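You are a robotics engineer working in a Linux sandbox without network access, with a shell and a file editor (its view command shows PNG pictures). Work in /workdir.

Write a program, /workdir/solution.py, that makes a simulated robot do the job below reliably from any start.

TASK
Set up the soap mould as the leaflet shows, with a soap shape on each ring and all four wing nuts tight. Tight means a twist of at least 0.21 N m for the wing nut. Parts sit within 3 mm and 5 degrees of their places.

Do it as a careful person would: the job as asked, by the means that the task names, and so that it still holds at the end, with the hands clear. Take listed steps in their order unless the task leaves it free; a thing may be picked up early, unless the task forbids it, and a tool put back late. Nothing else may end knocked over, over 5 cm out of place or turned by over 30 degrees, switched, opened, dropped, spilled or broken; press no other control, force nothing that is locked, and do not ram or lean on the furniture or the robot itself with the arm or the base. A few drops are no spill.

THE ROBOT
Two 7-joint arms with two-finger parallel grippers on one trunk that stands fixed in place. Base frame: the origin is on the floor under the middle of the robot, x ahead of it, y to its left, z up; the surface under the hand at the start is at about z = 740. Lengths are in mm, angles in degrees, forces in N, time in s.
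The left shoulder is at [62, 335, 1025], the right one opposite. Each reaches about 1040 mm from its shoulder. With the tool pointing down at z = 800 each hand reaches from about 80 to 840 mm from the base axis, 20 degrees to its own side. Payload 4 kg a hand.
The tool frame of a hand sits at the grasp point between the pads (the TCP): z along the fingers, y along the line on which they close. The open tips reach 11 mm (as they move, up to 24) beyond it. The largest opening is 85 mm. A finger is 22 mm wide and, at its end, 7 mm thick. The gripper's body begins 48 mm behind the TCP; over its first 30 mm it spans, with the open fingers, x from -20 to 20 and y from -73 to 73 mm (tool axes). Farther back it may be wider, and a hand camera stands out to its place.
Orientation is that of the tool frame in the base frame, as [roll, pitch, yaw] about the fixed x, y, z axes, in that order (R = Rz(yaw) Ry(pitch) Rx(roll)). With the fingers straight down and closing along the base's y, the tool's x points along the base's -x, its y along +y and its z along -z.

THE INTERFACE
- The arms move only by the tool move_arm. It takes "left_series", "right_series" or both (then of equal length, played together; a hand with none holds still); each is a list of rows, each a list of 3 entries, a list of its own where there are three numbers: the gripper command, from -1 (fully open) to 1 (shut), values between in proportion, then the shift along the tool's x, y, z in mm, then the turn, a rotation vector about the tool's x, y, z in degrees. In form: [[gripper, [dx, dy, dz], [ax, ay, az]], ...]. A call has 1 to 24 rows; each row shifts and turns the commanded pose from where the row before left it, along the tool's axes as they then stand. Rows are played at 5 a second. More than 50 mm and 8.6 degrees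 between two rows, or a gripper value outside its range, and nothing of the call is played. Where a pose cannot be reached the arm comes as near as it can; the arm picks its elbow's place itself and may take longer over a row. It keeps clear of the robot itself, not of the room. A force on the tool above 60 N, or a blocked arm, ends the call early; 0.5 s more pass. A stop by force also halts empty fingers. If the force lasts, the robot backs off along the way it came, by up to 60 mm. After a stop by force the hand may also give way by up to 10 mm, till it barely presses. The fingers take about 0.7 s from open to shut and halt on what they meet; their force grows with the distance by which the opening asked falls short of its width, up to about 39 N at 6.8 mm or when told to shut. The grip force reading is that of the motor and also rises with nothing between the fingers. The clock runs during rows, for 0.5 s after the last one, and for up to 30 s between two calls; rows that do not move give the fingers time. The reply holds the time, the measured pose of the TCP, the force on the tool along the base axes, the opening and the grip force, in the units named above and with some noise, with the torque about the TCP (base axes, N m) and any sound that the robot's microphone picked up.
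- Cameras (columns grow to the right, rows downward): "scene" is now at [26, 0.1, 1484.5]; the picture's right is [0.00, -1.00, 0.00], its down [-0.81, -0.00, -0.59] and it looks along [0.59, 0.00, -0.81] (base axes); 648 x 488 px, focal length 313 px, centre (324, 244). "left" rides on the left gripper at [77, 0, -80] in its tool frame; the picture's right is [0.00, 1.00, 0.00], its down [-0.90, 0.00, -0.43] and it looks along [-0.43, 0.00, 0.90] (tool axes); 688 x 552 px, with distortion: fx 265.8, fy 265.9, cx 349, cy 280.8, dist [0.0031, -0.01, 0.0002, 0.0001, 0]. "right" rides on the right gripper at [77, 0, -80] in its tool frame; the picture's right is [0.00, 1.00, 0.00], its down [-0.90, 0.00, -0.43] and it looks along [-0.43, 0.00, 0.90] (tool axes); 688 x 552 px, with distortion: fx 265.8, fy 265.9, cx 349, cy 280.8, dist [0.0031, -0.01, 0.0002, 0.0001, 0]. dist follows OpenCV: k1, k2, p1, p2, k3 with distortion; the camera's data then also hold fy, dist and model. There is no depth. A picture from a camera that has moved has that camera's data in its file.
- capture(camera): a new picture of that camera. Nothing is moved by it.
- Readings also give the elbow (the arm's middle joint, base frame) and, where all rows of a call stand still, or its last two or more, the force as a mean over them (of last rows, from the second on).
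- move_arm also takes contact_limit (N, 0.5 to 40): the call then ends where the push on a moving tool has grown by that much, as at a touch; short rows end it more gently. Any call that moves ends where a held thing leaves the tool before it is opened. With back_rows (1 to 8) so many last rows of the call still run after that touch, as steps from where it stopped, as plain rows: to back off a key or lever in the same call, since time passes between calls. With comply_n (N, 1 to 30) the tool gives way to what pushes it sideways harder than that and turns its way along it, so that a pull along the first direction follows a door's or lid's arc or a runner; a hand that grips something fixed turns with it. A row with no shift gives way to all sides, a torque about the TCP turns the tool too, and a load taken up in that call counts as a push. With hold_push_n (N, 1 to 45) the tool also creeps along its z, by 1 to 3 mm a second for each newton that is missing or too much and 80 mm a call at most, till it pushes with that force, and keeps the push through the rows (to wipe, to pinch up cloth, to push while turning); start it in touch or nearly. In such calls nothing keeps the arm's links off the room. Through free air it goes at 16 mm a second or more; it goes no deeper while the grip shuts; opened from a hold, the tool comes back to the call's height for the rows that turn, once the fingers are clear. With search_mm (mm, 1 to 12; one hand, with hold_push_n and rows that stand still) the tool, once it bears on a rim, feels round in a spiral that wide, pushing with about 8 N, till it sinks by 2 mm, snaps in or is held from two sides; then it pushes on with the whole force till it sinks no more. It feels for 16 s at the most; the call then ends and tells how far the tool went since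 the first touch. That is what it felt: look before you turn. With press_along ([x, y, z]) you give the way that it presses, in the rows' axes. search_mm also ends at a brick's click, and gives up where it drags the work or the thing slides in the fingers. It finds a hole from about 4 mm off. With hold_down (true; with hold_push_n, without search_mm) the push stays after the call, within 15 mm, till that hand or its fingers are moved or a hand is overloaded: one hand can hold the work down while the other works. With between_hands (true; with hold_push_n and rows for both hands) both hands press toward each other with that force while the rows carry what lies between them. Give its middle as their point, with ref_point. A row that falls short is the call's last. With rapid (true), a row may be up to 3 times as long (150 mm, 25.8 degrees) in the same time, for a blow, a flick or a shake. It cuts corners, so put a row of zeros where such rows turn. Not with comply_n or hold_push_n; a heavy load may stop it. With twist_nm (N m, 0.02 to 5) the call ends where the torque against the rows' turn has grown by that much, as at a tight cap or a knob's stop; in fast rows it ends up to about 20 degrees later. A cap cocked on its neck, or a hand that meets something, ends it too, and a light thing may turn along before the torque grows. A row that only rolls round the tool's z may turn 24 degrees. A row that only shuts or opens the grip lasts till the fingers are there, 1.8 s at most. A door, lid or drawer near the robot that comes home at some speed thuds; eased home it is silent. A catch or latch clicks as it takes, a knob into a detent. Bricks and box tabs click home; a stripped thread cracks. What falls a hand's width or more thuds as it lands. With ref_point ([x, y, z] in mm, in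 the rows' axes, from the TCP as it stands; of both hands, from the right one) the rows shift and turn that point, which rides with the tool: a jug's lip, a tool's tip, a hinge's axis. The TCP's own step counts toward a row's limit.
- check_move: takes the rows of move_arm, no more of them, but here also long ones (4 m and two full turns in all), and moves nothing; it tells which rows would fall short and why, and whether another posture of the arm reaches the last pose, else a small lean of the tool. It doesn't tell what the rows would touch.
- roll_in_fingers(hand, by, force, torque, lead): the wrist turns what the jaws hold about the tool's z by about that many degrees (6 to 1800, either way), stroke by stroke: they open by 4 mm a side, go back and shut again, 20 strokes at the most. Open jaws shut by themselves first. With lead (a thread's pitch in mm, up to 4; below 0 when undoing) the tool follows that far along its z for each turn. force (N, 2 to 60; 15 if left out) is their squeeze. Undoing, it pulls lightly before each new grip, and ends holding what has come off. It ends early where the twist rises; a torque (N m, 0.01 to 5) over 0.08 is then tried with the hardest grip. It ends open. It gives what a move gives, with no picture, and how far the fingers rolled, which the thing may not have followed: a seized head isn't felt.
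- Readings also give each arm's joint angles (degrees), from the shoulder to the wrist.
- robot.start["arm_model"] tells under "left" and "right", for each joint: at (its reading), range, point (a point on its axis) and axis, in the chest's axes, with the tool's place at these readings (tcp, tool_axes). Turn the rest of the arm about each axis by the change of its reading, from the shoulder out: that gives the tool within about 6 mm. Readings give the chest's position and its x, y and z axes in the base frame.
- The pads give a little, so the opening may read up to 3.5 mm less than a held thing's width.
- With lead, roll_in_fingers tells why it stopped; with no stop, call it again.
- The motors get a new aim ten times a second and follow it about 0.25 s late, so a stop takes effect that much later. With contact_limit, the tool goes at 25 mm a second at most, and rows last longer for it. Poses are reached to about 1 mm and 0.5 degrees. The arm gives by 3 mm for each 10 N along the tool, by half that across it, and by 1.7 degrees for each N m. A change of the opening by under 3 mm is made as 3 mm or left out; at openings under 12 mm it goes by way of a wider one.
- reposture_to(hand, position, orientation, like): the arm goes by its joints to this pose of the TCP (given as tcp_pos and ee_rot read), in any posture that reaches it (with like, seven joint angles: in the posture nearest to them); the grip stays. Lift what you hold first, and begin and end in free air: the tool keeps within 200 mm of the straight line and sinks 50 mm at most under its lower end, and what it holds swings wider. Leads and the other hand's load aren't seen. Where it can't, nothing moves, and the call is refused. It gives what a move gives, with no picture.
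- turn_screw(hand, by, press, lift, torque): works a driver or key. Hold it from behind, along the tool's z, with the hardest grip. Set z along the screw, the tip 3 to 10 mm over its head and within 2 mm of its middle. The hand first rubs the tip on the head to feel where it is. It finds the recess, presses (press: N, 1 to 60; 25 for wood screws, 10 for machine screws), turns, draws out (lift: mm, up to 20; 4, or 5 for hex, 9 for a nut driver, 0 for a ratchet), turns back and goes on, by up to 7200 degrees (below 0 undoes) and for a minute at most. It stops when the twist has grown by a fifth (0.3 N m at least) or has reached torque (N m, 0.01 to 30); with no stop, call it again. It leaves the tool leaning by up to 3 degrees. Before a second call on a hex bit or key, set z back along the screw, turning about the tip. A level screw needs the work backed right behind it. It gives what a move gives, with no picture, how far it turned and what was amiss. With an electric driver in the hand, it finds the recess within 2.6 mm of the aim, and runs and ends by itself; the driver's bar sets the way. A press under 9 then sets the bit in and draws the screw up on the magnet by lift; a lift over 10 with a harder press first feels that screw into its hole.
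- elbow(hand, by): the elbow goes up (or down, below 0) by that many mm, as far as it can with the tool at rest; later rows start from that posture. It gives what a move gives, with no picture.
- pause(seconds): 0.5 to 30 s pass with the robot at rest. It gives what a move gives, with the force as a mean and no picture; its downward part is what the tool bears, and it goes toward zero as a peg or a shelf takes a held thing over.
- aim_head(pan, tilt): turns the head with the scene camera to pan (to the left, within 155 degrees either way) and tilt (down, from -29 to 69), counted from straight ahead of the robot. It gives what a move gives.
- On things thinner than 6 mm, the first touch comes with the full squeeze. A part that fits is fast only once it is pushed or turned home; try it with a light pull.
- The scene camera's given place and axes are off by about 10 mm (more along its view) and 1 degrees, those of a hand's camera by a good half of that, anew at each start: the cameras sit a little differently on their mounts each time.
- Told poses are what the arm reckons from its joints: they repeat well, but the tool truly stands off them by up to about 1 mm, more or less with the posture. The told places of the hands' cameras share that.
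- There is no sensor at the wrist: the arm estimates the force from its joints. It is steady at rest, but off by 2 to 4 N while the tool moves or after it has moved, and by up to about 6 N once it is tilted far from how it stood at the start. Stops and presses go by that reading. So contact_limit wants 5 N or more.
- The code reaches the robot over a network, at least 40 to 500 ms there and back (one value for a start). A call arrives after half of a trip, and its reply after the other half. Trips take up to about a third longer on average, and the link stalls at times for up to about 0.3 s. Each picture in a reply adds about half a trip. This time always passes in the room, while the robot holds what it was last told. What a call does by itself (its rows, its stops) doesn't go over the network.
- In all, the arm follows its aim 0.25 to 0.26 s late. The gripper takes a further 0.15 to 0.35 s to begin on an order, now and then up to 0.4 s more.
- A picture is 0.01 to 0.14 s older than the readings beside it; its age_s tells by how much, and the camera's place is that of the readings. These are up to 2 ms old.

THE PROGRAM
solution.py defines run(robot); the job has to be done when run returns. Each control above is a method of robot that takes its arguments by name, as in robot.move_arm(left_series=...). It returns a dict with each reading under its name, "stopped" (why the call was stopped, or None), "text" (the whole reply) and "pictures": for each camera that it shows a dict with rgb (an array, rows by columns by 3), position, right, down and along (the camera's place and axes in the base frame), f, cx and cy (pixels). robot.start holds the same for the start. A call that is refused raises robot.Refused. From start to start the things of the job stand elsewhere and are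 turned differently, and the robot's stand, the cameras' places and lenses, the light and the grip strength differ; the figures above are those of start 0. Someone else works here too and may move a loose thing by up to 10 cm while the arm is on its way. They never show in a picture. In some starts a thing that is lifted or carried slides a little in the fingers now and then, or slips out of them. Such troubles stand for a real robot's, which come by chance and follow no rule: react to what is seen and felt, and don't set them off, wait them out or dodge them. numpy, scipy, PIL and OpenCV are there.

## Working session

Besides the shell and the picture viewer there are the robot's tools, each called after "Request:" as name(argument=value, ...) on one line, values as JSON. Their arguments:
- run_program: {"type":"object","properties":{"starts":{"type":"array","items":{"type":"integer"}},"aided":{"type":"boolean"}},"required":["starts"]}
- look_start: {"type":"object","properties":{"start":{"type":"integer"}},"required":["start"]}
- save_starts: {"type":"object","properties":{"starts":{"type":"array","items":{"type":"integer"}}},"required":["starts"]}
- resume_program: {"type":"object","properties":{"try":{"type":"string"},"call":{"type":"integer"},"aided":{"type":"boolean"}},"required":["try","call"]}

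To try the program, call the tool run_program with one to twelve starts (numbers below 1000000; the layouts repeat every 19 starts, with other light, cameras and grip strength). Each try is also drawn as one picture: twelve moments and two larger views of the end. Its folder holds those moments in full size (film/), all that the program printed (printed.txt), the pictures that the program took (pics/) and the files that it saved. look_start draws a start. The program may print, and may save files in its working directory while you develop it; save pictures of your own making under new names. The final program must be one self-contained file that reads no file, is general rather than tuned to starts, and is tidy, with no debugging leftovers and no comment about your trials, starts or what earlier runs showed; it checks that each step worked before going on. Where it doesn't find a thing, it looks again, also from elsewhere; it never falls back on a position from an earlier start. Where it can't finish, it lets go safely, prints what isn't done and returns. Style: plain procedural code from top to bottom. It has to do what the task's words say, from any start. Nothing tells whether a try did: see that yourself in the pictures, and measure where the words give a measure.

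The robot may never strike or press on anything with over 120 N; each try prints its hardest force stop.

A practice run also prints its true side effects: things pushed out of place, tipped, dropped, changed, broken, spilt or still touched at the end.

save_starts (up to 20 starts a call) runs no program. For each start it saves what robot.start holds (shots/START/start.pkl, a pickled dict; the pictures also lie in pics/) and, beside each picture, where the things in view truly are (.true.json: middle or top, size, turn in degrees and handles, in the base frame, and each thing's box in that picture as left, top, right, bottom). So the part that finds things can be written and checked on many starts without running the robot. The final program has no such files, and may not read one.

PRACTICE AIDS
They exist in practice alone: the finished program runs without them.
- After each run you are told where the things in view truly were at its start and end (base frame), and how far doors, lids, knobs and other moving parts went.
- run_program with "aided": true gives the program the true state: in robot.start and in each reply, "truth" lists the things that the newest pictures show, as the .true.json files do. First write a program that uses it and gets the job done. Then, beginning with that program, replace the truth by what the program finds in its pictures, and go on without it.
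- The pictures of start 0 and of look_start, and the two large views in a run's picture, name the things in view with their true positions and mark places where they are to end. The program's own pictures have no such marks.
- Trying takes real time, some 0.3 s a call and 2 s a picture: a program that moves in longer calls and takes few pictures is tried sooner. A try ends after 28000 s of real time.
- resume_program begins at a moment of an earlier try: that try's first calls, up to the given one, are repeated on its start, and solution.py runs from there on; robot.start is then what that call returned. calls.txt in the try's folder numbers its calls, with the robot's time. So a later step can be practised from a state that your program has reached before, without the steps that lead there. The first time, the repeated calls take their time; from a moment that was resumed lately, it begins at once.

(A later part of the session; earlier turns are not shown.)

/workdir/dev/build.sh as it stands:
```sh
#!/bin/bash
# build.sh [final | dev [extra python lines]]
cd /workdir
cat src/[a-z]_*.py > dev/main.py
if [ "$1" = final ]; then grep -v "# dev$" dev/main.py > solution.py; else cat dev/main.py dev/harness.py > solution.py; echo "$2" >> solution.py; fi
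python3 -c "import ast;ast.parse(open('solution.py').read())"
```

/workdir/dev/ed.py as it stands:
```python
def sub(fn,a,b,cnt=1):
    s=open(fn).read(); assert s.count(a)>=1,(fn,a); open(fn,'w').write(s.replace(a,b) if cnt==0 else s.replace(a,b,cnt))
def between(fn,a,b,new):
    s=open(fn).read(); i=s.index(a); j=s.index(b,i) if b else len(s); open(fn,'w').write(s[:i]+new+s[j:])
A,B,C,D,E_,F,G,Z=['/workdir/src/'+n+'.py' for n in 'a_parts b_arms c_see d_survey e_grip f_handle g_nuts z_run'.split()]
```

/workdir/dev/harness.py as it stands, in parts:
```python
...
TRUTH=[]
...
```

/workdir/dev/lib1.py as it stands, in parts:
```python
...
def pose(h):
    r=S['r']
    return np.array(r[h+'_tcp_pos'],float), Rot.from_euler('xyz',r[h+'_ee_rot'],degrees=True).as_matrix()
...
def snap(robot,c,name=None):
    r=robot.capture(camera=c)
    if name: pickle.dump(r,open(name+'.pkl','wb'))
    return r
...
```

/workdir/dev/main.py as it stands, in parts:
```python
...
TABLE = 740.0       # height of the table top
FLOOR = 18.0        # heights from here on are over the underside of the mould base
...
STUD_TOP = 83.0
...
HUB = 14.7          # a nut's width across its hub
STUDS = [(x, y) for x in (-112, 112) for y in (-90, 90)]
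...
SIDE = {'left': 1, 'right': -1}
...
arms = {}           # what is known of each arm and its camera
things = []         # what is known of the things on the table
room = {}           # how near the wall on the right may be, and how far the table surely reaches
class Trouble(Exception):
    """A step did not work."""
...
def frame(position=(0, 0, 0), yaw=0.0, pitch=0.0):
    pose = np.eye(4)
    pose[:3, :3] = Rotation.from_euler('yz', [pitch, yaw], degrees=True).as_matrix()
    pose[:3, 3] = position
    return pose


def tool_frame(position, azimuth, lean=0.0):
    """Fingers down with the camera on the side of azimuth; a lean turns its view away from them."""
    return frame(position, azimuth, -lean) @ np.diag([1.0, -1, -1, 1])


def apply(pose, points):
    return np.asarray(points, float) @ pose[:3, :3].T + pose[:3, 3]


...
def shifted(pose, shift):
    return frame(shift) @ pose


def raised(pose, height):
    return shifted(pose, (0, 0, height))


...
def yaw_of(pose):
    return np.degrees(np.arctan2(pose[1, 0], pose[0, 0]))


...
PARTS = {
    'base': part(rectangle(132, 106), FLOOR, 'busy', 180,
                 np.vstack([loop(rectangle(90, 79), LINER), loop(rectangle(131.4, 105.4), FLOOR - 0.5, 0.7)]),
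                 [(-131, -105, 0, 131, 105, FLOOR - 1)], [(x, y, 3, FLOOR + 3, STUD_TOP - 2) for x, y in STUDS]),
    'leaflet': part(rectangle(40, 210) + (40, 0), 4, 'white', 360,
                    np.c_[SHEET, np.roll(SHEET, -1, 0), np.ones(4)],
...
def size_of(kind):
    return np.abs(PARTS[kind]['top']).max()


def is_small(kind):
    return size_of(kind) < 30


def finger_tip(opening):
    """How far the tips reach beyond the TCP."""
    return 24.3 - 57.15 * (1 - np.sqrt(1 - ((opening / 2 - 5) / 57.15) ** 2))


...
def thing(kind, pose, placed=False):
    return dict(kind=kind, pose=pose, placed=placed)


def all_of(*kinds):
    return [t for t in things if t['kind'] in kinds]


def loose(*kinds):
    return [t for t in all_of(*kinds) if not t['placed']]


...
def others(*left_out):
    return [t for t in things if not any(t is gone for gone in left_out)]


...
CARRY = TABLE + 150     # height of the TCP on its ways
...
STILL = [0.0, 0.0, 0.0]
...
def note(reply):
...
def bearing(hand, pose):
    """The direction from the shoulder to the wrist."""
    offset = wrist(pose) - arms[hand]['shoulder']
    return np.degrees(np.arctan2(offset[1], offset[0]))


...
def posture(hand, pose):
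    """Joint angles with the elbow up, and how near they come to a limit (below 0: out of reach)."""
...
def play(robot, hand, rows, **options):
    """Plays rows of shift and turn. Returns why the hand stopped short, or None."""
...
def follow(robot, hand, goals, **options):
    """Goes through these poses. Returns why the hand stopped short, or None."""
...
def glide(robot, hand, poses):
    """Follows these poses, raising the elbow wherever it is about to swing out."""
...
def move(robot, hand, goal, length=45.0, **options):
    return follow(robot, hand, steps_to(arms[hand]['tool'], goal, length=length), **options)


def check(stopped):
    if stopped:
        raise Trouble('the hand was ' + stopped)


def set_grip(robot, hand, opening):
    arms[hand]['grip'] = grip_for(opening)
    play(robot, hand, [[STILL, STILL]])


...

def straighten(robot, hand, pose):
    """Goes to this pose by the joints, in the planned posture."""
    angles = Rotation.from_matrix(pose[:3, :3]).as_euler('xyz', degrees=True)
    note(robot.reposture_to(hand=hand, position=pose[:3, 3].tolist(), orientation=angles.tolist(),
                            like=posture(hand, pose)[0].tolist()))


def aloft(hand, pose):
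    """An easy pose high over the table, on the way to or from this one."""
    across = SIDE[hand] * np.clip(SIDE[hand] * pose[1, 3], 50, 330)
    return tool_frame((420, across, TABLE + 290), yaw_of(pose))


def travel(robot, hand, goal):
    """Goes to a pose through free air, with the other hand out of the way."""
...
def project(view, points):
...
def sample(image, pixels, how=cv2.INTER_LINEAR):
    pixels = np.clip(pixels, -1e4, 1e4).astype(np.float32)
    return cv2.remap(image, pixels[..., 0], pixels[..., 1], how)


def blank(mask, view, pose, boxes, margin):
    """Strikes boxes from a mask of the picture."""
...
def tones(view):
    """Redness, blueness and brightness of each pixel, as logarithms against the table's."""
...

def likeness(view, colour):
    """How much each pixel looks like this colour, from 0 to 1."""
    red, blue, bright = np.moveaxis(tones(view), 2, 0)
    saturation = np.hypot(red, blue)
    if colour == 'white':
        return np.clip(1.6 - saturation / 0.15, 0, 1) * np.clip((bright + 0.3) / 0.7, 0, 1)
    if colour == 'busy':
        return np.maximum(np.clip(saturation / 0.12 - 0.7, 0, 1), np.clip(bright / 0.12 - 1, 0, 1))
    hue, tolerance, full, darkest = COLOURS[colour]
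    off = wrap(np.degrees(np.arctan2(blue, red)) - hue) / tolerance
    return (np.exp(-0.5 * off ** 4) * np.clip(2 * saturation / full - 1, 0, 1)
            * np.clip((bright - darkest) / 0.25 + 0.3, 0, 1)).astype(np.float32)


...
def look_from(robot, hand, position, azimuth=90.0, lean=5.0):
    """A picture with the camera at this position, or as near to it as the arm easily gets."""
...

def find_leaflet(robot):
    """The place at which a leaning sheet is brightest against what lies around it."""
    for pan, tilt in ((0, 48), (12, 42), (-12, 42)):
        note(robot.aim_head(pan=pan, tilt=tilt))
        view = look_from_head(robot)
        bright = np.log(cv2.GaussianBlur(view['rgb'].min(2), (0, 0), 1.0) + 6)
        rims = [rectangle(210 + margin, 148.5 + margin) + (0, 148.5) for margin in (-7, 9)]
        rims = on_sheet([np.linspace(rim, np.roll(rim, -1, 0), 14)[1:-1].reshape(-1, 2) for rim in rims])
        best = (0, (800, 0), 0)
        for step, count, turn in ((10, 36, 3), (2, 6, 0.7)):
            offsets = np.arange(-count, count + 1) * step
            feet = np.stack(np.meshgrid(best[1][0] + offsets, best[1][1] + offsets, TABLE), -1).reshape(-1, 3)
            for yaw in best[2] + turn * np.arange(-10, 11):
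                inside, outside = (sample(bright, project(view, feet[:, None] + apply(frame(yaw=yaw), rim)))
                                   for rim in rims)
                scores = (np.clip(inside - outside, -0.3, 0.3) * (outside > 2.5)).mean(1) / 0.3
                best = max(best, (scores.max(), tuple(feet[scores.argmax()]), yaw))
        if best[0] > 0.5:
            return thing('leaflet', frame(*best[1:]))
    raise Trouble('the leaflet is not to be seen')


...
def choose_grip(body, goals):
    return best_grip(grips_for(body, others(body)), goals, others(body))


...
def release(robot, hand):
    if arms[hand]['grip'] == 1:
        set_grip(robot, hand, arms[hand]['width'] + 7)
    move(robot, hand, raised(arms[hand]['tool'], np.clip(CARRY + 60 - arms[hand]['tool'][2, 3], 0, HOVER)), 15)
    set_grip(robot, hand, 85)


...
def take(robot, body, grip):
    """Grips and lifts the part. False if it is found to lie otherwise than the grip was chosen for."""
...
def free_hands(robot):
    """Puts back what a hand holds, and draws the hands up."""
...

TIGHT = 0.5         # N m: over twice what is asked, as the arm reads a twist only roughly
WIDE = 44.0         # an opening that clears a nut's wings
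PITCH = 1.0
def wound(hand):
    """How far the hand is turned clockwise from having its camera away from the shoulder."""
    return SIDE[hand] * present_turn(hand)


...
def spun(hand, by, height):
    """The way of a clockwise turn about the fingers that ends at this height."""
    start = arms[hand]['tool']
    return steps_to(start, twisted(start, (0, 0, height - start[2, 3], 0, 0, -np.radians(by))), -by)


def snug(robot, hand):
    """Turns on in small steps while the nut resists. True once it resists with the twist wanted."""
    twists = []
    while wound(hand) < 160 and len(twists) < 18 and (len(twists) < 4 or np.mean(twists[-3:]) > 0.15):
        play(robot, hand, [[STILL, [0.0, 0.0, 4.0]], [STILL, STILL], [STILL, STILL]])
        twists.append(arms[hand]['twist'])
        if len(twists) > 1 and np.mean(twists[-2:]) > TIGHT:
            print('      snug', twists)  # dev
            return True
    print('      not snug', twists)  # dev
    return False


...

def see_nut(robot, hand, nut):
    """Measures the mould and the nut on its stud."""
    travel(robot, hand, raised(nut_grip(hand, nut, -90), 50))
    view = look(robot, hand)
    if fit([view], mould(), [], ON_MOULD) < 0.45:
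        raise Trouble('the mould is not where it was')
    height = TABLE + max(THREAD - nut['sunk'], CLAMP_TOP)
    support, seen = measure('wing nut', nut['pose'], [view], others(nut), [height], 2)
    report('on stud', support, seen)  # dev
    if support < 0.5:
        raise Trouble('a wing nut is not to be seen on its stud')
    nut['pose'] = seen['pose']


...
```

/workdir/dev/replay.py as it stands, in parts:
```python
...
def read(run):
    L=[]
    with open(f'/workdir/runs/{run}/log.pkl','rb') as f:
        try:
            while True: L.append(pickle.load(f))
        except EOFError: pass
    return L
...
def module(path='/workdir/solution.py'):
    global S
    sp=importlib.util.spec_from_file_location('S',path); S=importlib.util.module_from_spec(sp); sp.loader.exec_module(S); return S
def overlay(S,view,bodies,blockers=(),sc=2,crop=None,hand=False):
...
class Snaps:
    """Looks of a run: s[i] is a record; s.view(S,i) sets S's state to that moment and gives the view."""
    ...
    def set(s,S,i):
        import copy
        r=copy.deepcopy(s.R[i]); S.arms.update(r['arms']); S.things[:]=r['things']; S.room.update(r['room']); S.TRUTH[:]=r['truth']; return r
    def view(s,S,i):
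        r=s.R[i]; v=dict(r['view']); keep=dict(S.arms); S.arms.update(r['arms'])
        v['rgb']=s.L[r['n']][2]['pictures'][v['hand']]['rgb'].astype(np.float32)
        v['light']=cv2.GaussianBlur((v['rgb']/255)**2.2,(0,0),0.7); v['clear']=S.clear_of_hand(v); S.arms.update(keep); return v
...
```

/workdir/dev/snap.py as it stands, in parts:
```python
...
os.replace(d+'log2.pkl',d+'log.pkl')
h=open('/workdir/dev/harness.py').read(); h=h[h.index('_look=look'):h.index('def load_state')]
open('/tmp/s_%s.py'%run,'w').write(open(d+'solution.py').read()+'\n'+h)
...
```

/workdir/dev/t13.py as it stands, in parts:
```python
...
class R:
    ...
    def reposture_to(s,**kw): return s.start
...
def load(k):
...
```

View /tmp/a.png

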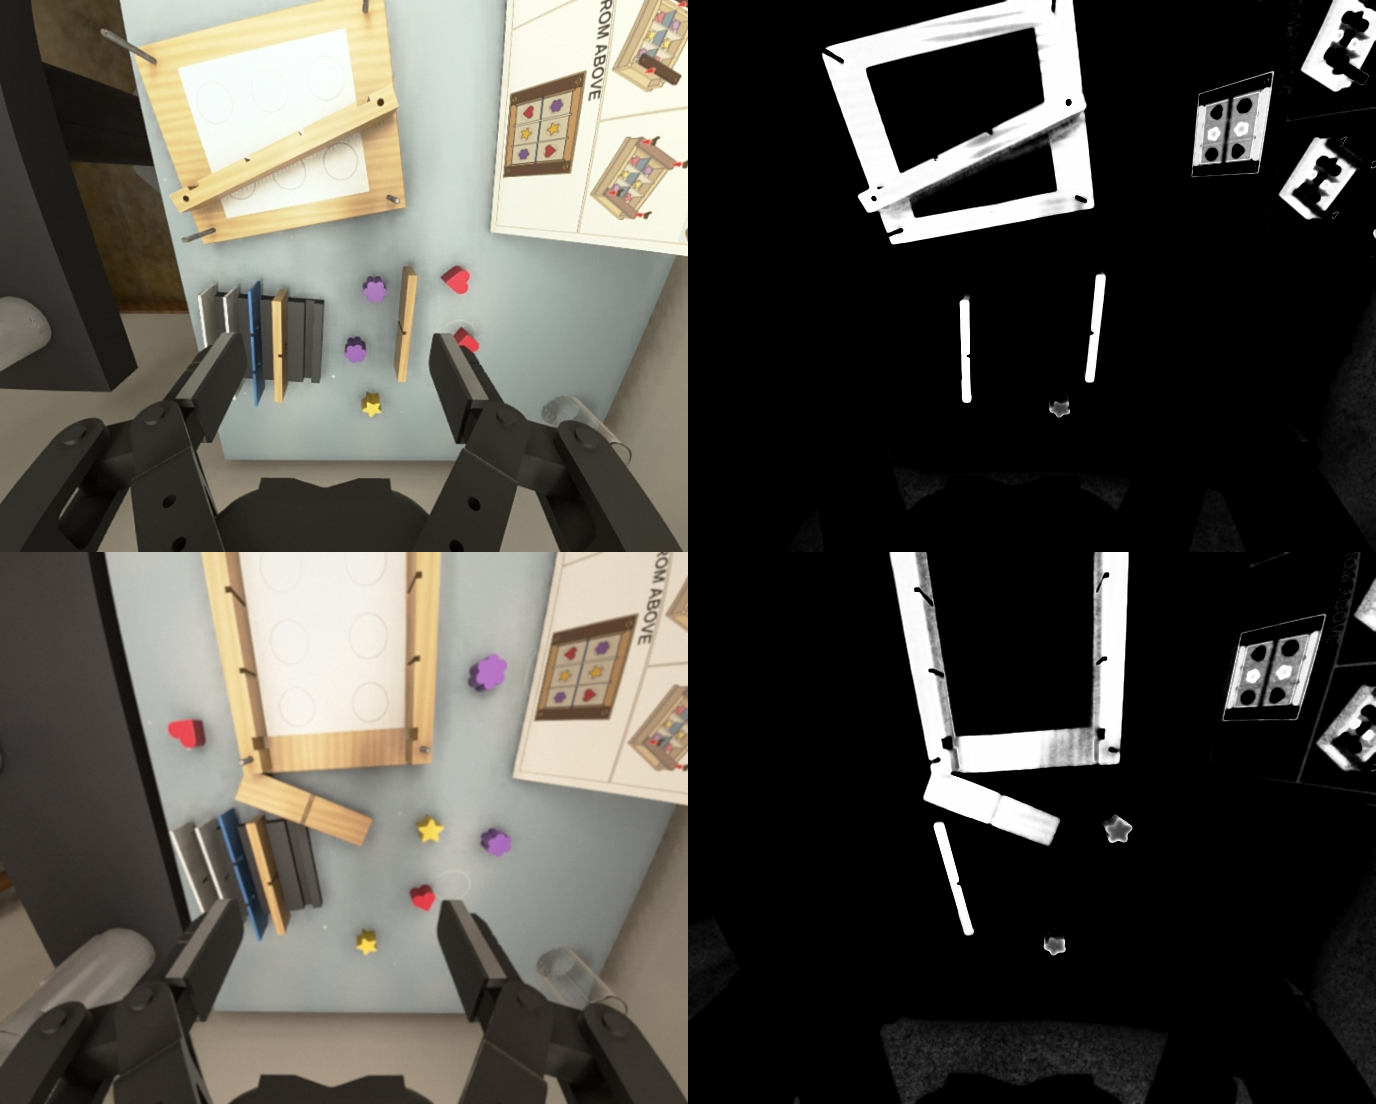

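```bash
cd /workdir; cp -r src /tmp/src_026; cp -r src dev/src_026; cat > /tmp/e1.py <<'E'
exec(open('/workdir/dev/ed.py').read())
between(B,'def straighten(','def aloft(','''def straighten(robot, hand, pose):
    """Goes to this pose by the joints, in the planned posture. Where no way is found, it tries from nearby."""
    angles = Rotation.from_matrix(pose[:3, :3]).as_euler('xyz', degrees=True)
    for shift in ((20, 0, 15), (0, -20 * SIDE[hand], 15), (20, 0, 15), (0, -20 * SIDE[hand], 15)):
        try:
            return note(robot.reposture_to(hand=hand, position=pose[:3, 3].tolist(), orientation=angles.tolist(),
                                           like=posture(hand, pose)[0].tolist()))
        except robot.Refused:
            move(robot, hand, shifted(arms[hand]['tool'], shift))
    raise Trouble('the %s arm finds no way into its posture' % hand)


''')
sub(G,"TIGHT = 0.5         # N m: over twice what is asked, as the arm reads a twist only roughly","TIGHT = 0.5         # N m: over twice what is asked, as the arm reads a twist only roughly")
between(G,'def snug(','def see_nut(','''def snug(robot, hand, idle):
    """Turns on in small steps while the nut resists. True once it resists with the twist wanted.
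    idle: what the twist reads with nothing to turn."""
    twists = []
    while wound(hand) < 160 and len(twists) < 22 and (len(twists) < 4 or np.mean(twists[-3:]) > 0.12):
        play(robot, hand, [[STILL, [0.0, 0.0, 4.0]], [STILL, STILL], [STILL, STILL]])
        twists.append(arms[hand]['twist'] - idle)
        if len(twists) > 2 and np.mean(twists[-3:]) > TIGHT:
            print('      snug', round(idle, 2), np.round(twists, 2))  # dev
            return True
    print('      not snug', round(idle, 2), np.round(twists, 2))  # dev
    return False


def run_down(robot, hand, nut):
    """Turns the nut between the open fingers by half turns. True once it is tight."""
    height, idle = arms[hand]['tool'][2, 3], []
    for _ in range(24):
        idle.append(arms[hand]['twist'])
        set_grip(robot, hand, 0)
        if abs(arms[hand]['width'] - HUB) > 3:
            print('      hub width', arms[hand]['width'])  # dev
            return False
        start = wound(hand)
        resists = follow(robot, hand, spun(hand, np.clip(80 - start, 30, 180), height - 1.5), twist_nm=0.35)
        nut['sunk'] += PITCH * (wound(hand) - start) / 360
        print('      stroke', _, round(wound(hand)), arms[hand]['twist'], idle[-1], arms[hand]['force'], bool(resists), arms[hand]['joints'][2])  # dev
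        if resists and snug(robot, hand, np.median(idle)):
            return True
        if wound(hand) > 10:
            set_grip(robot, hand, WIDE)
            check(glide(robot, hand, spun(hand, -180, height)))
    return False


''')
E
python3 /tmp/e1.py; cat > /tmp/x5.py <<'E'
import re,sys
import numpy as np
for s in (14,34,35,36):
    L=open(f'/workdir/runs/026_start{s}/debug.txt').read().split('\n')
    fw=[];bk=[];last=None;out=[]
    for i,l in enumerate(L):
        if 'stroke' in l and 'False' in l:
            fw.append(float(l.split()[3]))
            m=re.search(r' M \[(.*?)\]',L[i-3])
            if m: bk.append(float(m.group(1).split(',')[2]))
        if ' snug' in l and 'not' not in l:
            out.append('%.2f/%.2f(%.2f)'%(np.mean(fw),np.median(bk),np.std(bk))); fw=[];bk=[]
    print(s,out)
E
python3 /tmp/x5.py
```

```text
14 ['0.03/0.06(0.04)', '0.08/0.07(0.06)', '0.14/0.08(0.06)', '0.13/0.05(0.08)']
34 ['0.25/0.23(0.06)', '0.19/0.24(0.10)', '0.26/0.22(0.09)', '0.27/0.19(0.11)']
35 ['-0.05/-0.12(0.06)', '-0.04/-0.05(0.07)', '-0.04/-0.05(0.06)', '-0.06/-0.04(0.05)']
36 ['-0.03/-0.03(0.07)', '0.17/0.17(0.08)', '0.17/0.14(0.06)', '-0.07/-0.07(0.04)']
```

```bash
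cd /workdir; cat > /tmp/e2.py <<'E'
exec(open('/workdir/dev/ed.py').read())
sub(A,"""                 [(-131, -105, 0, 131, 105, FLOOR - 1)], [(x, y, 3, FLOOR + 3, STUD_TOP - 2) for x, y in STUDS]),""",
"""                 [(x0, y0, 0, x1, y1, FLOOR - 1) for x0, x1 in ((-131, -90), (-90, 90), (90, 131))
                  for y0, y1 in ((-105, -79), (-79, 79), (79, 105))],
                 [(x, y, 3, FLOOR + 3, STUD_TOP - 2) for x, y in STUDS]),""")
sub(A,"""def finger_tip(opening):""","""def middle_of(body):
    return apply(body['pose'], (0, 0, PARTS[body['kind']]['height'] / 2))


def tilt_of(pose):
    return np.degrees(np.arccos(np.clip(pose[2, 2], -1, 1)))


def frame_points(kind):
    \"\"\"Points along a part's edges, 4 mm apart at the most.\"\"\"
    return np.vstack([np.linspace(edge[:3], edge[3:6], 2 + int(np.linalg.norm(edge[3:6] - edge[:3]) / 4))[1:]
                      for edge in PARTS[kind]['edges']])


def finger_tip(opening):""")
sub(C,'''def likeness(view, colour):
    """How much each pixel looks like this colour, from 0 to 1."""
    red, blue, bright = np.moveaxis(tones(view), 2, 0)
    saturation = np.hypot(red, blue)
''','''def likeness(view, colour, shade=0.0):
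    """How much each pixel looks like this colour, from 0 to 1. shade: how much darker it may be."""
    red, blue, bright = np.moveaxis(tones(view), 2, 0)
    saturation = np.hypot(red, blue)
''')
sub(C,"np.clip((bright - darkest) / 0.25 + 0.3, 0, 1)","np.clip((bright + shade - darkest) / 0.25 + 0.3, 0, 1)")
open(C,'a').write('''

# ---------------------------------------------------------------- seeing a part that has fallen

ANYHOW = (8, 8, 8, 12, 12, 12)
CHANCE = np.random.default_rng(0)


def evidence(view, colour, known):
    """How much each pixel speaks for or against an unknown thing of this colour."""
    like = likeness(view, colour, 0.8)
    unexplained = np.ones_like(view['clear'])
    for body in known:
        for box in PARTS[body['kind']]['solids']:
            rest = np.ones_like(unexplained)
            blank(rest, view, body['pose'], [box], 1)
            covered = view['clear'] > rest
            if covered.any() and like[covered].mean() > 0.4:
                unexplained &= rest
    return ((like * (0.4 + 0.6 * unexplained) - 0.3) * view['clear']).astype(np.float32)


def fallen_guesses(kind, views, known, centre, span):
    """Poses in which the part fills what shows its colour in all pictures, best first, with their scores."""
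    model = PARTS[kind]
    maps, middle = [evidence(view, model['colour'], known) for view in views], np.array([0, 0, model['height'] / 2])
    shrunk = CHANCE.uniform(0.4, 0.95, (64, 1)) ** (1 if is_small(kind) else 0.1, 1, 1)
    inside = (CHANCE.choice(frame_points(kind), 64) - middle) * shrunk

    def shown(points):
        seen = np.mean([sample(scene, project(view, points)) for scene, view in zip(maps, views)], 0)
        return np.where(points[..., 2] > TABLE - 2, seen, -1)

    def score(spots, turns):
        return shown(spots[:, None] + inside @ turns.transpose(0, 2, 1)).mean(1)

    spots = CHANCE.uniform((*(centre - span), TABLE), (*(centre + span), TABLE + 100), (500, 600, 3))
    odds = np.maximum(shown(spots), 0.001).astype(float).ravel() ** 2
    spots = CHANCE.choice(spots.reshape(-1, 3), 12000, p=odds / odds.sum())
    angles = CHANCE.uniform(-180, 180, (12000, 3)) * (1, 0.5 if is_small(kind) else 0.15, 1)
    turns = Rotation.from_euler('xyz', angles, degrees=True).as_matrix()
    scores = score(spots, turns)
    best = np.argsort(-scores)[:400]
    spots, turns, scores = spots[best], turns[best], scores[best]
    for step in np.geomspace(8, 0.5, 90):
        shifts, swings = CHANCE.normal(0, step, (2, 400, 3))
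        new_spots = spots + np.einsum('nij,nj->ni', turns, shifts * (1 if is_small(kind) else 4, 0.6, 0.6))
        new_turns = turns @ Rotation.from_rotvec(swings / (16, size_of(kind), size_of(kind))).as_matrix()
        new_scores = score(new_spots, new_turns)
        better = new_scores > scores
        spots[better], turns[better], scores[better] = new_spots[better], new_turns[better], new_scores[better]
    poses = np.tile(np.eye(4), (400, 1, 1))
    poses[:, :3, :3], poses[:, :3, 3] = turns, spots - turns @ middle
    return [(scores[k], poses[k]) for k in np.argsort(-scores)]
''')
E
python3 /tmp/e2.py; dev/build.sh dev "VERBOSE=True"; cat > /tmp/x6.py <<'E'
import sys,time; sys.path.insert(0,'/workdir/dev')
from replay import *
S=module()
rows=[]
for run,after,kind,c in (('026_start32',69,'long wall',(518,-158)),('024_start14',143,'end wall',(420,-50))):
    sn=Snaps(run)
    idx=[i for i,r in enumerate(sn.R) if r['n']>after][:4]
    sn.set(S,idx[-1]); vs=[sn.view(S,i) for i in idx]
    print([t for t in S.TRUTH if t['name']==kind])
    t0=time.time()
    G=S.fallen_guesses(kind,vs,S.things,np.array(c),np.array([220,220]))
    print(time.time()-t0)
    for k in list(range(12))+[20,40,60,100,150,200,300]:
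        s,p=G[k]; print(k,round(s,3),S.middle_of(S.thing(kind,p)).round(),p[:3,0].round(2),round(S.tilt_of(p)))
    e=S.evidence(vs[2],'pine',S.things)
    rows.append(np.hstack([overlay(S,vs[2],[S.thing(kind,G[0][1])],sc=1),cv2.cvtColor(((e+.3)*255).astype(np.uint8),cv2.COLOR_GRAY2BGR)]))
cv2.imwrite('/tmp/a.png',np.vstack(rows))
E
OMP_NUM_THREADS=1 python3 /tmp/x6.py
```

```text
[{'name': 'long wall', 'centre': [362.0, 365.0, 760.0], 'size': [254.0, 20.0, 40.0], 'yaw': 85.0, 'tilt': 0, 'foot_top_z': [740.0, 780.0]}, {'name': 'long wall', 'centre': [500.0, -100.0, 778.0], 'size': [254.0, 20.0, 40.0], 'yaw': 23.0, 'tilt': 0, 'foot_top_z': [758.0, 798.0]}, {'name': 'long wall', 'centre': [453.0, 289.0, 780.0], 'size': [254.0, 20.0, 40.0], 'yaw': 89.0, 'tilt': 0, 'foot_top_z': [760.0, 800.0]}, {'name': 'long wall', 'centre': [452.0, 289.0, 760.0], 'size': [254.0, 20.0, 40.0], 'yaw': 89.0, 'tilt': 0, 'foot_top_z': [740.0, 780.0]}]
0.9719946384429932
0 0.424 [ 474. -111.  771.] [0.9  0.42 0.13] 10
1 0.423 [ 473. -111.  775.] [0.9  0.4  0.17] 10
2 0.421 [ 474. -111.  769.] [0.9  0.42 0.1 ] 11
3 0.418 [ 469. -113.  760.] [-0.92 -0.38  0.04] 175
4 0.417 [ 469. -111.  776.] [-0.92 -0.39  0.05] 177
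5 0.415 [522. -90. 773.] [-0.92 -0.39 -0.11] 173
6 0.415 [ 469. -111.  770.] [-0.92 -0.4  -0.03] 177
7 0.415 [ 468. -114.  772.] [-0.92 -0.38 -0.06] 176
8 0.415 [ 467. -113.  759.] [-0.92 -0.39  0.01] 179
9 0.415 [ 474. -112.  773.] [0.9  0.41 0.14] 12
10 0.415 [ 470. -113.  765.] [-0.92 -0.4   0.  ] 178
11 0.414 [ 474. -112.  770.] [0.9  0.42 0.13] 12
20 0.406 [ 475. -111.  780.] [0.9  0.41 0.17] 10
40 0.396 [ 464. -117.  769.] [ 0.92  0.39 -0.03] 13
60 0.391 [ 451. -113.  800.] [ 0.9   0.39 -0.19] 160
100 0.38 [511. -90. 769.] [-0.92 -0.38 -0.08] 12
150 0.369 [ 432. -128.  788.] [ 0.9   0.43 -0.02] 168
200 0.356 [ 468. -109.  797.] [-0.89 -0.37  0.25] 16
300 0.322 [526. -85. 796.] [-0.87 -0.34  0.36] 25
[{'name': 'end wall', 'centre': [327.0, -169.0, 768.0], 'size': [168.0, 12.0, 40.0], 'yaw': -82.0, 'tilt': 0, 'foot_top_z': [748.0, 788.0]}, {'name': 'end wall', 'centre': [380.0, -76.0, 760.0], 'size': [168.0, 12.0, 40.0], 'yaw': -24.0, 'tilt': 75, 'foot_top_z': [740.0, 781.0]}, {'name': 'end wall', 'centre': [365.0, -161.0, 788.0], 'size': [168.0, 12.0, 40.0], 'yaw': -82.0, 'tilt': 0, 'foot_top_z': [768.0, 809.0]}, {'name': 'end wall', 'centre': [364.0, -161.0, 768.0], 'size': [168.0, 12.0, 40.0], 'yaw': -82.0, 'tilt': 0, 'foot_top_z': [748.0, 788.0]}]
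0.8814699649810791
0 0.642 [373. -80. 754.] [ 0.96 -0.27 -0.02] 136
1 0.638 [373. -78. 756.] [ 0.93 -0.36  0.05] 125
2 0.638 [379. -81. 756.] [ 0.94 -0.34 -0.07] 43
3 0.638 [385. -70. 777.] [ 0.79 -0.49 -0.37] 116
4 0.638 [373. -80. 756.] [ 0.96 -0.27 -0.05] 132
5 0.637 [399. -76. 786.] [-0.59  0.58  0.57] 50
6 0.637 [389. -73. 781.] [-0.79  0.52  0.32] 127
7 0.637 [394. -73. 786.] [-0.63  0.54  0.56] 50
8 0.636 [394. -74. 787.] [-0.62  0.54  0.57] 52
9 0.636 [377. -82. 753.] [ 0.95 -0.32 -0.01] 49
10 0.634 [372. -81. 759.] [ 0.96 -0.28  0.1 ] 123
11 0.634 [375. -71. 763.] [ 0.96 -0.29  0.06] 138
20 0.631 [383. -78. 770.] [-0.9   0.41  0.16] 142
40 0.625 [372. -66. 778.] [ 0.93 -0.19  0.31] 137
60 0.622 [389. -64. 789.] [ 0.74 -0.45 -0.5 ] 40
100 0.617 [383. -76. 773.] [-0.89  0.43  0.15] 141
150 0.607 [374. -69. 778.] [-0.93  0.14 -0.35] 142
200 0.596 [382. -76. 785.] [ 0.74 -0.51 -0.44] 45
300 0.561 [390. -64. 783.] [-0.72  0.54  0.44] 29
```

```bash
cd /workdir; cat > /tmp/e3.py <<'E'
exec(open('/workdir/dev/ed.py').read())
sub(D,'def find_leaflet(robot):','''def look_from_all_sides(robot, centre):
    hand, spot = 'left' if centre[1] > 0 else 'right', (*centre, TABLE)
    views = []
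    for azimuth in bearing(hand, tool_frame(spot, 0)) + np.array([130, 45, -45, -130]):
        position = np.clip(apply(frame(spot, azimuth), (130, 0, 320)), (280, -270, 0), (720, 650, 2000))
        views.append(look_from(robot, hand, position, azimuth, 0))
    return views


def find_leaflet(robot):''')
s=open('/workdir/dev/harness.py').read()
s+='''def load_snap(robot,run,n):
    with open('/workdir/runs/%s/snap.pkl'%run,'rb') as f:
        while True:
            r=_pickle.load(f)
            if r['n']==n: break
    arms.update(r['arms']); things[:]=r['things']; room.update(r['room']); TRUTH[:]=r['truth']; note(robot.pause(seconds=0.5))
'''
open('/workdir/dev/harness.py','w').write(s)
E
python3 /tmp/e3.py; cat > dev/drop1.py <<'E'
VERBOSE=True
def _run(robot):
    RUN,N,KINDS=DROP
    load_snap(robot,RUN,N)
    rng=np.random.default_rng(N); base=all_of('base')[0]
    for kind in KINDS:
        try:
            c=[(g,t) for t in loose(kind) for g in [choose_grip(t,[t['pose']])] if g]
            if not c: print('none',kind); continue
            grip,body=c[0]; hand=grip['hand']
            if not take(robot,body,grip): print('moved',kind); release(robot,hand); continue
            share=rng.uniform(0.3,1.0)
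            tool=arms[hand]['tool']; p=tool[:3,3]*(1-share)+share*(base['pose'][:3,3]+np.r_[rng.uniform(-70,70,2),0]); p[2]=CARRY
            goal=tool_frame(p,yaw_of(tool)+rng.uniform(-50,50),rng.uniform(-10,10))
            if posture(hand,goal)[1]<5: goal=raised(tool,100)
            travel(robot,hand,goal)
            arms[hand]['grip']=-1.0; play(robot,hand,[[[6.,8.,0.],[0.,0.,2.]]]*4)
            things[:]=others(body)
            print('DROP',kind,robot.n,goal[:2,3].round().tolist())
            look_from_all_sides(robot,goal[:2,3])
        except Trouble as e:
            print('Trying',kind,e); free_hands(robot)
E
python3 - <<'E'
import sys; sys.path.insert(0,'/workdir/dev')
from replay import *
for run in ('026_start14','026_start34','026_start35','026_start36'):
    sn=Snaps(run)
    print(run,[(r['n'],r['body']['kind'][:9]) for k,r in enumerate(sn.R) if r['caller']=='take' and sn.R[k-1]['caller']!='take'])
E
```

```text
026_start14 [(58, 'long wall'), (97, 'long wall'), (138, 'end wall'), (178, 'end wall'), (218, 'long divi'), (254, 'cross div'), (293, 'cross div'), (346, 'heart'), (388, 'heart'), (419, 'star'), (458, 'star'), (489, 'flower'), (520, 'flower'), (564, 'clamp bar'), (604, 'clamp bar'), (646, 'wing nut'), (671, 'wing nut'), (701, 'wing nut'), (753, 'wing nut')]
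026_start34 [(60, 'long wall'), (99, 'long wall'), (137, 'end wall'), (175, 'end wall'), (216, 'long divi'), (257, 'cross div'), (297, 'cross div'), (331, 'heart'), (364, 'heart'), (395, 'star'), (432, 'star'), (463, 'flower'), (499, 'flower'), (543, 'clamp bar'), (584, 'clamp bar'), (622, 'wing nut'), (648, 'wing nut'), (678, 'wing nut'), (709, 'wing nut')]
026_start35 [(59, 'long wall'), (97, 'long wall'), (140, 'end wall'), (199, 'end wall'), (237, 'long divi'), (273, 'cross div'), (316, 'cross div'), (357, 'heart'), (397, 'heart'), (430, 'star'), (468, 'star'), (506, 'flower'), (531, 'flower'), (585, 'clamp bar'), (622, 'clamp bar'), (665, 'wing nut'), (696, 'wing nut'), (728, 'wing nut'), (754, 'wing nut')]
026_start36 [(58, 'long wall'), (99, 'long wall'), (138, 'end wall'), (186, 'end wall'), (229, 'long divi'), (266, 'cross div'), (306, 'cross div'), (341, 'heart'), (372, 'heart'), (404, 'star'), (435, 'star'), (460, 'flower'), (490, 'flower'), (528, 'clamp bar'), (572, 'clamp bar'), (627, 'wing nut'), (659, 'wing nut'), (686, 'wing nut'), (712, 'wing nut')]
```

```bash
cd /workdir; dev/build.sh dev "DROP=('026_start35',59,['wing nut','heart','end wall','cross divider','star','long divider','wing nut','flower','clamp bar','long wall','end wall','long wall'])"; cat dev/drop1.py >> solution.py
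```

```text
(no output)
```

Request:
resume_program(try="026_start35", call=59, aided=true)

```text
start 35: the program ran to its end; ended at 644 s after 296 calls; force stops 0; side effects: none; picture: runs/027_start35/film.png
truly, at the start (base frame, mm): mould base middle [507.0, 101.0, 781.0], turned -16.0 degrees; long divider middle [435.0, -206.0, 768.0], turned -93.0 degrees; long wall middle [397.0, 416.0, 760.0], turned -87.0 degrees; end wall middle [469.0, -208.0, 768.0], turned -93.0 degrees; cross divider middle [371.0, -203.0, 768.0], turned -93.0 degrees; clamp bar middle [503.0, 459.0, 746.0], turned -81.0 degrees; long wall middle [445.0, 425.0, 760.0], turned 90.0 degrees; end wall middle [507.0, -209.0, 768.0], turned -93.0 degrees; cross divider middle [403.0, -205.0, 768.0], turned -93.0 degrees; clamp bar middle [572.0, 405.0, 746.0], turned -88.0 degrees; soap heart middle [645.0, -277.0, 752.0], turned -8.0 degrees; soap star middle [775.0, -110.0, 752.0], turned -40.0 degrees; soap flower middle [631.0, -378.0, 752.0], turned -36.0 degrees; soap flower middle [644.0, -206.0, 752.0], turned -165.0 degrees; soap star middle [702.0, -183.0, 752.0], turned -158.0 degrees; soap heart middle [571.0, -109.0, 752.0], turned 66.0 degrees
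truly, at the end (base frame, mm): mould base middle [507.0, 100.0, 781.0], turned -16.0 degrees; long divider middle [437.0, -206.0, 768.0], turned -93.0 degrees; long wall middle [439.0, 273.0, 756.0], turned -175.0 degrees; end wall middle [488.0, 47.0, 764.0], turned -106.0 degrees; cross divider middle [426.0, -79.0, 765.0], turned -92.0 degrees; clamp bar middle [503.0, 459.0, 746.0], turned -81.0 degrees; long wall middle [461.0, 261.0, 787.0], turned 69.0 degrees; end wall middle [498.0, -101.0, 758.0], turned -93.0 degrees; cross divider middle [402.0, -204.0, 768.0], turned -93.0 degrees; clamp bar middle [565.0, 326.0, 746.0], turned -99.0 degrees; soap heart middle [593.0, -190.0, 751.0], turned -61.0 degrees; soap star middle [642.0, -126.0, 752.0], turned -176.0 degrees; soap flower middle [631.0, -378.0, 752.0], turned -36.0 degrees; soap flower middle [762.0, 104.0, 759.0], turned 167.0 degrees; soap star middle [702.0, -183.0, 752.0], turned -158.0 degrees; soap heart middle [566.0, -110.0, 752.0], turned 67.0 degrees
```

```bash
cd /workdir; grep -E '^(DROP|Trying|none|moved)' runs/027_start35/debug.txt; cat > /tmp/x7.py <<'E'
import sys,time,re; sys.path.insert(0,'/workdir/dev')
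from replay import *
S=module()
run='027_start35'; sn=Snaps(run); ims=[]
for l in open(f'runs/{run}/debug.txt'):
    m=re.match(r'DROP ([a-z ]+) (\d+) (.*)',l)
    if m:
        idx=[i for i,r in enumerate(sn.R) if r['n']>int(m[2])][:4]
        v=sn.view(S,idx[1]); im=cv2.resize(v['rgb'][:420,64:624,::-1].astype(np.uint8),None,fx=0.8,fy=0.8,interpolation=cv2.INTER_AREA)
        cv2.putText(im,m[1],(5,20),0,0.7,(0,0,255),2); ims.append(im)
while len(ims)%4: ims.append(0*ims[0])
cv2.imwrite('/tmp/a.png',np.vstack([np.hstack(ims[k:k+4]) for k in range(0,len(ims),4)]))
E
OMP_NUM_THREADS=1 python3 /tmp/x7.py
```

```text
DROP wing nut 13 [493.0, 174.0]
DROP heart 39 [559.0, -95.0]
DROP end wall 66 [524.0, -57.0]
DROP cross divider 92 [408.0, -97.0]
DROP star 116 [633.0, 3.0]
moved long divider
DROP wing nut 150 [579.0, 186.0]
DROP flower 178 [586.0, -4.0]
DROP clamp bar 203 [547.0, 304.0]
DROP long wall 227 [433.0, 258.0]
DROP end wall 255 [519.0, 45.0]
DROP long wall 284 [457.0, 262.0]
```

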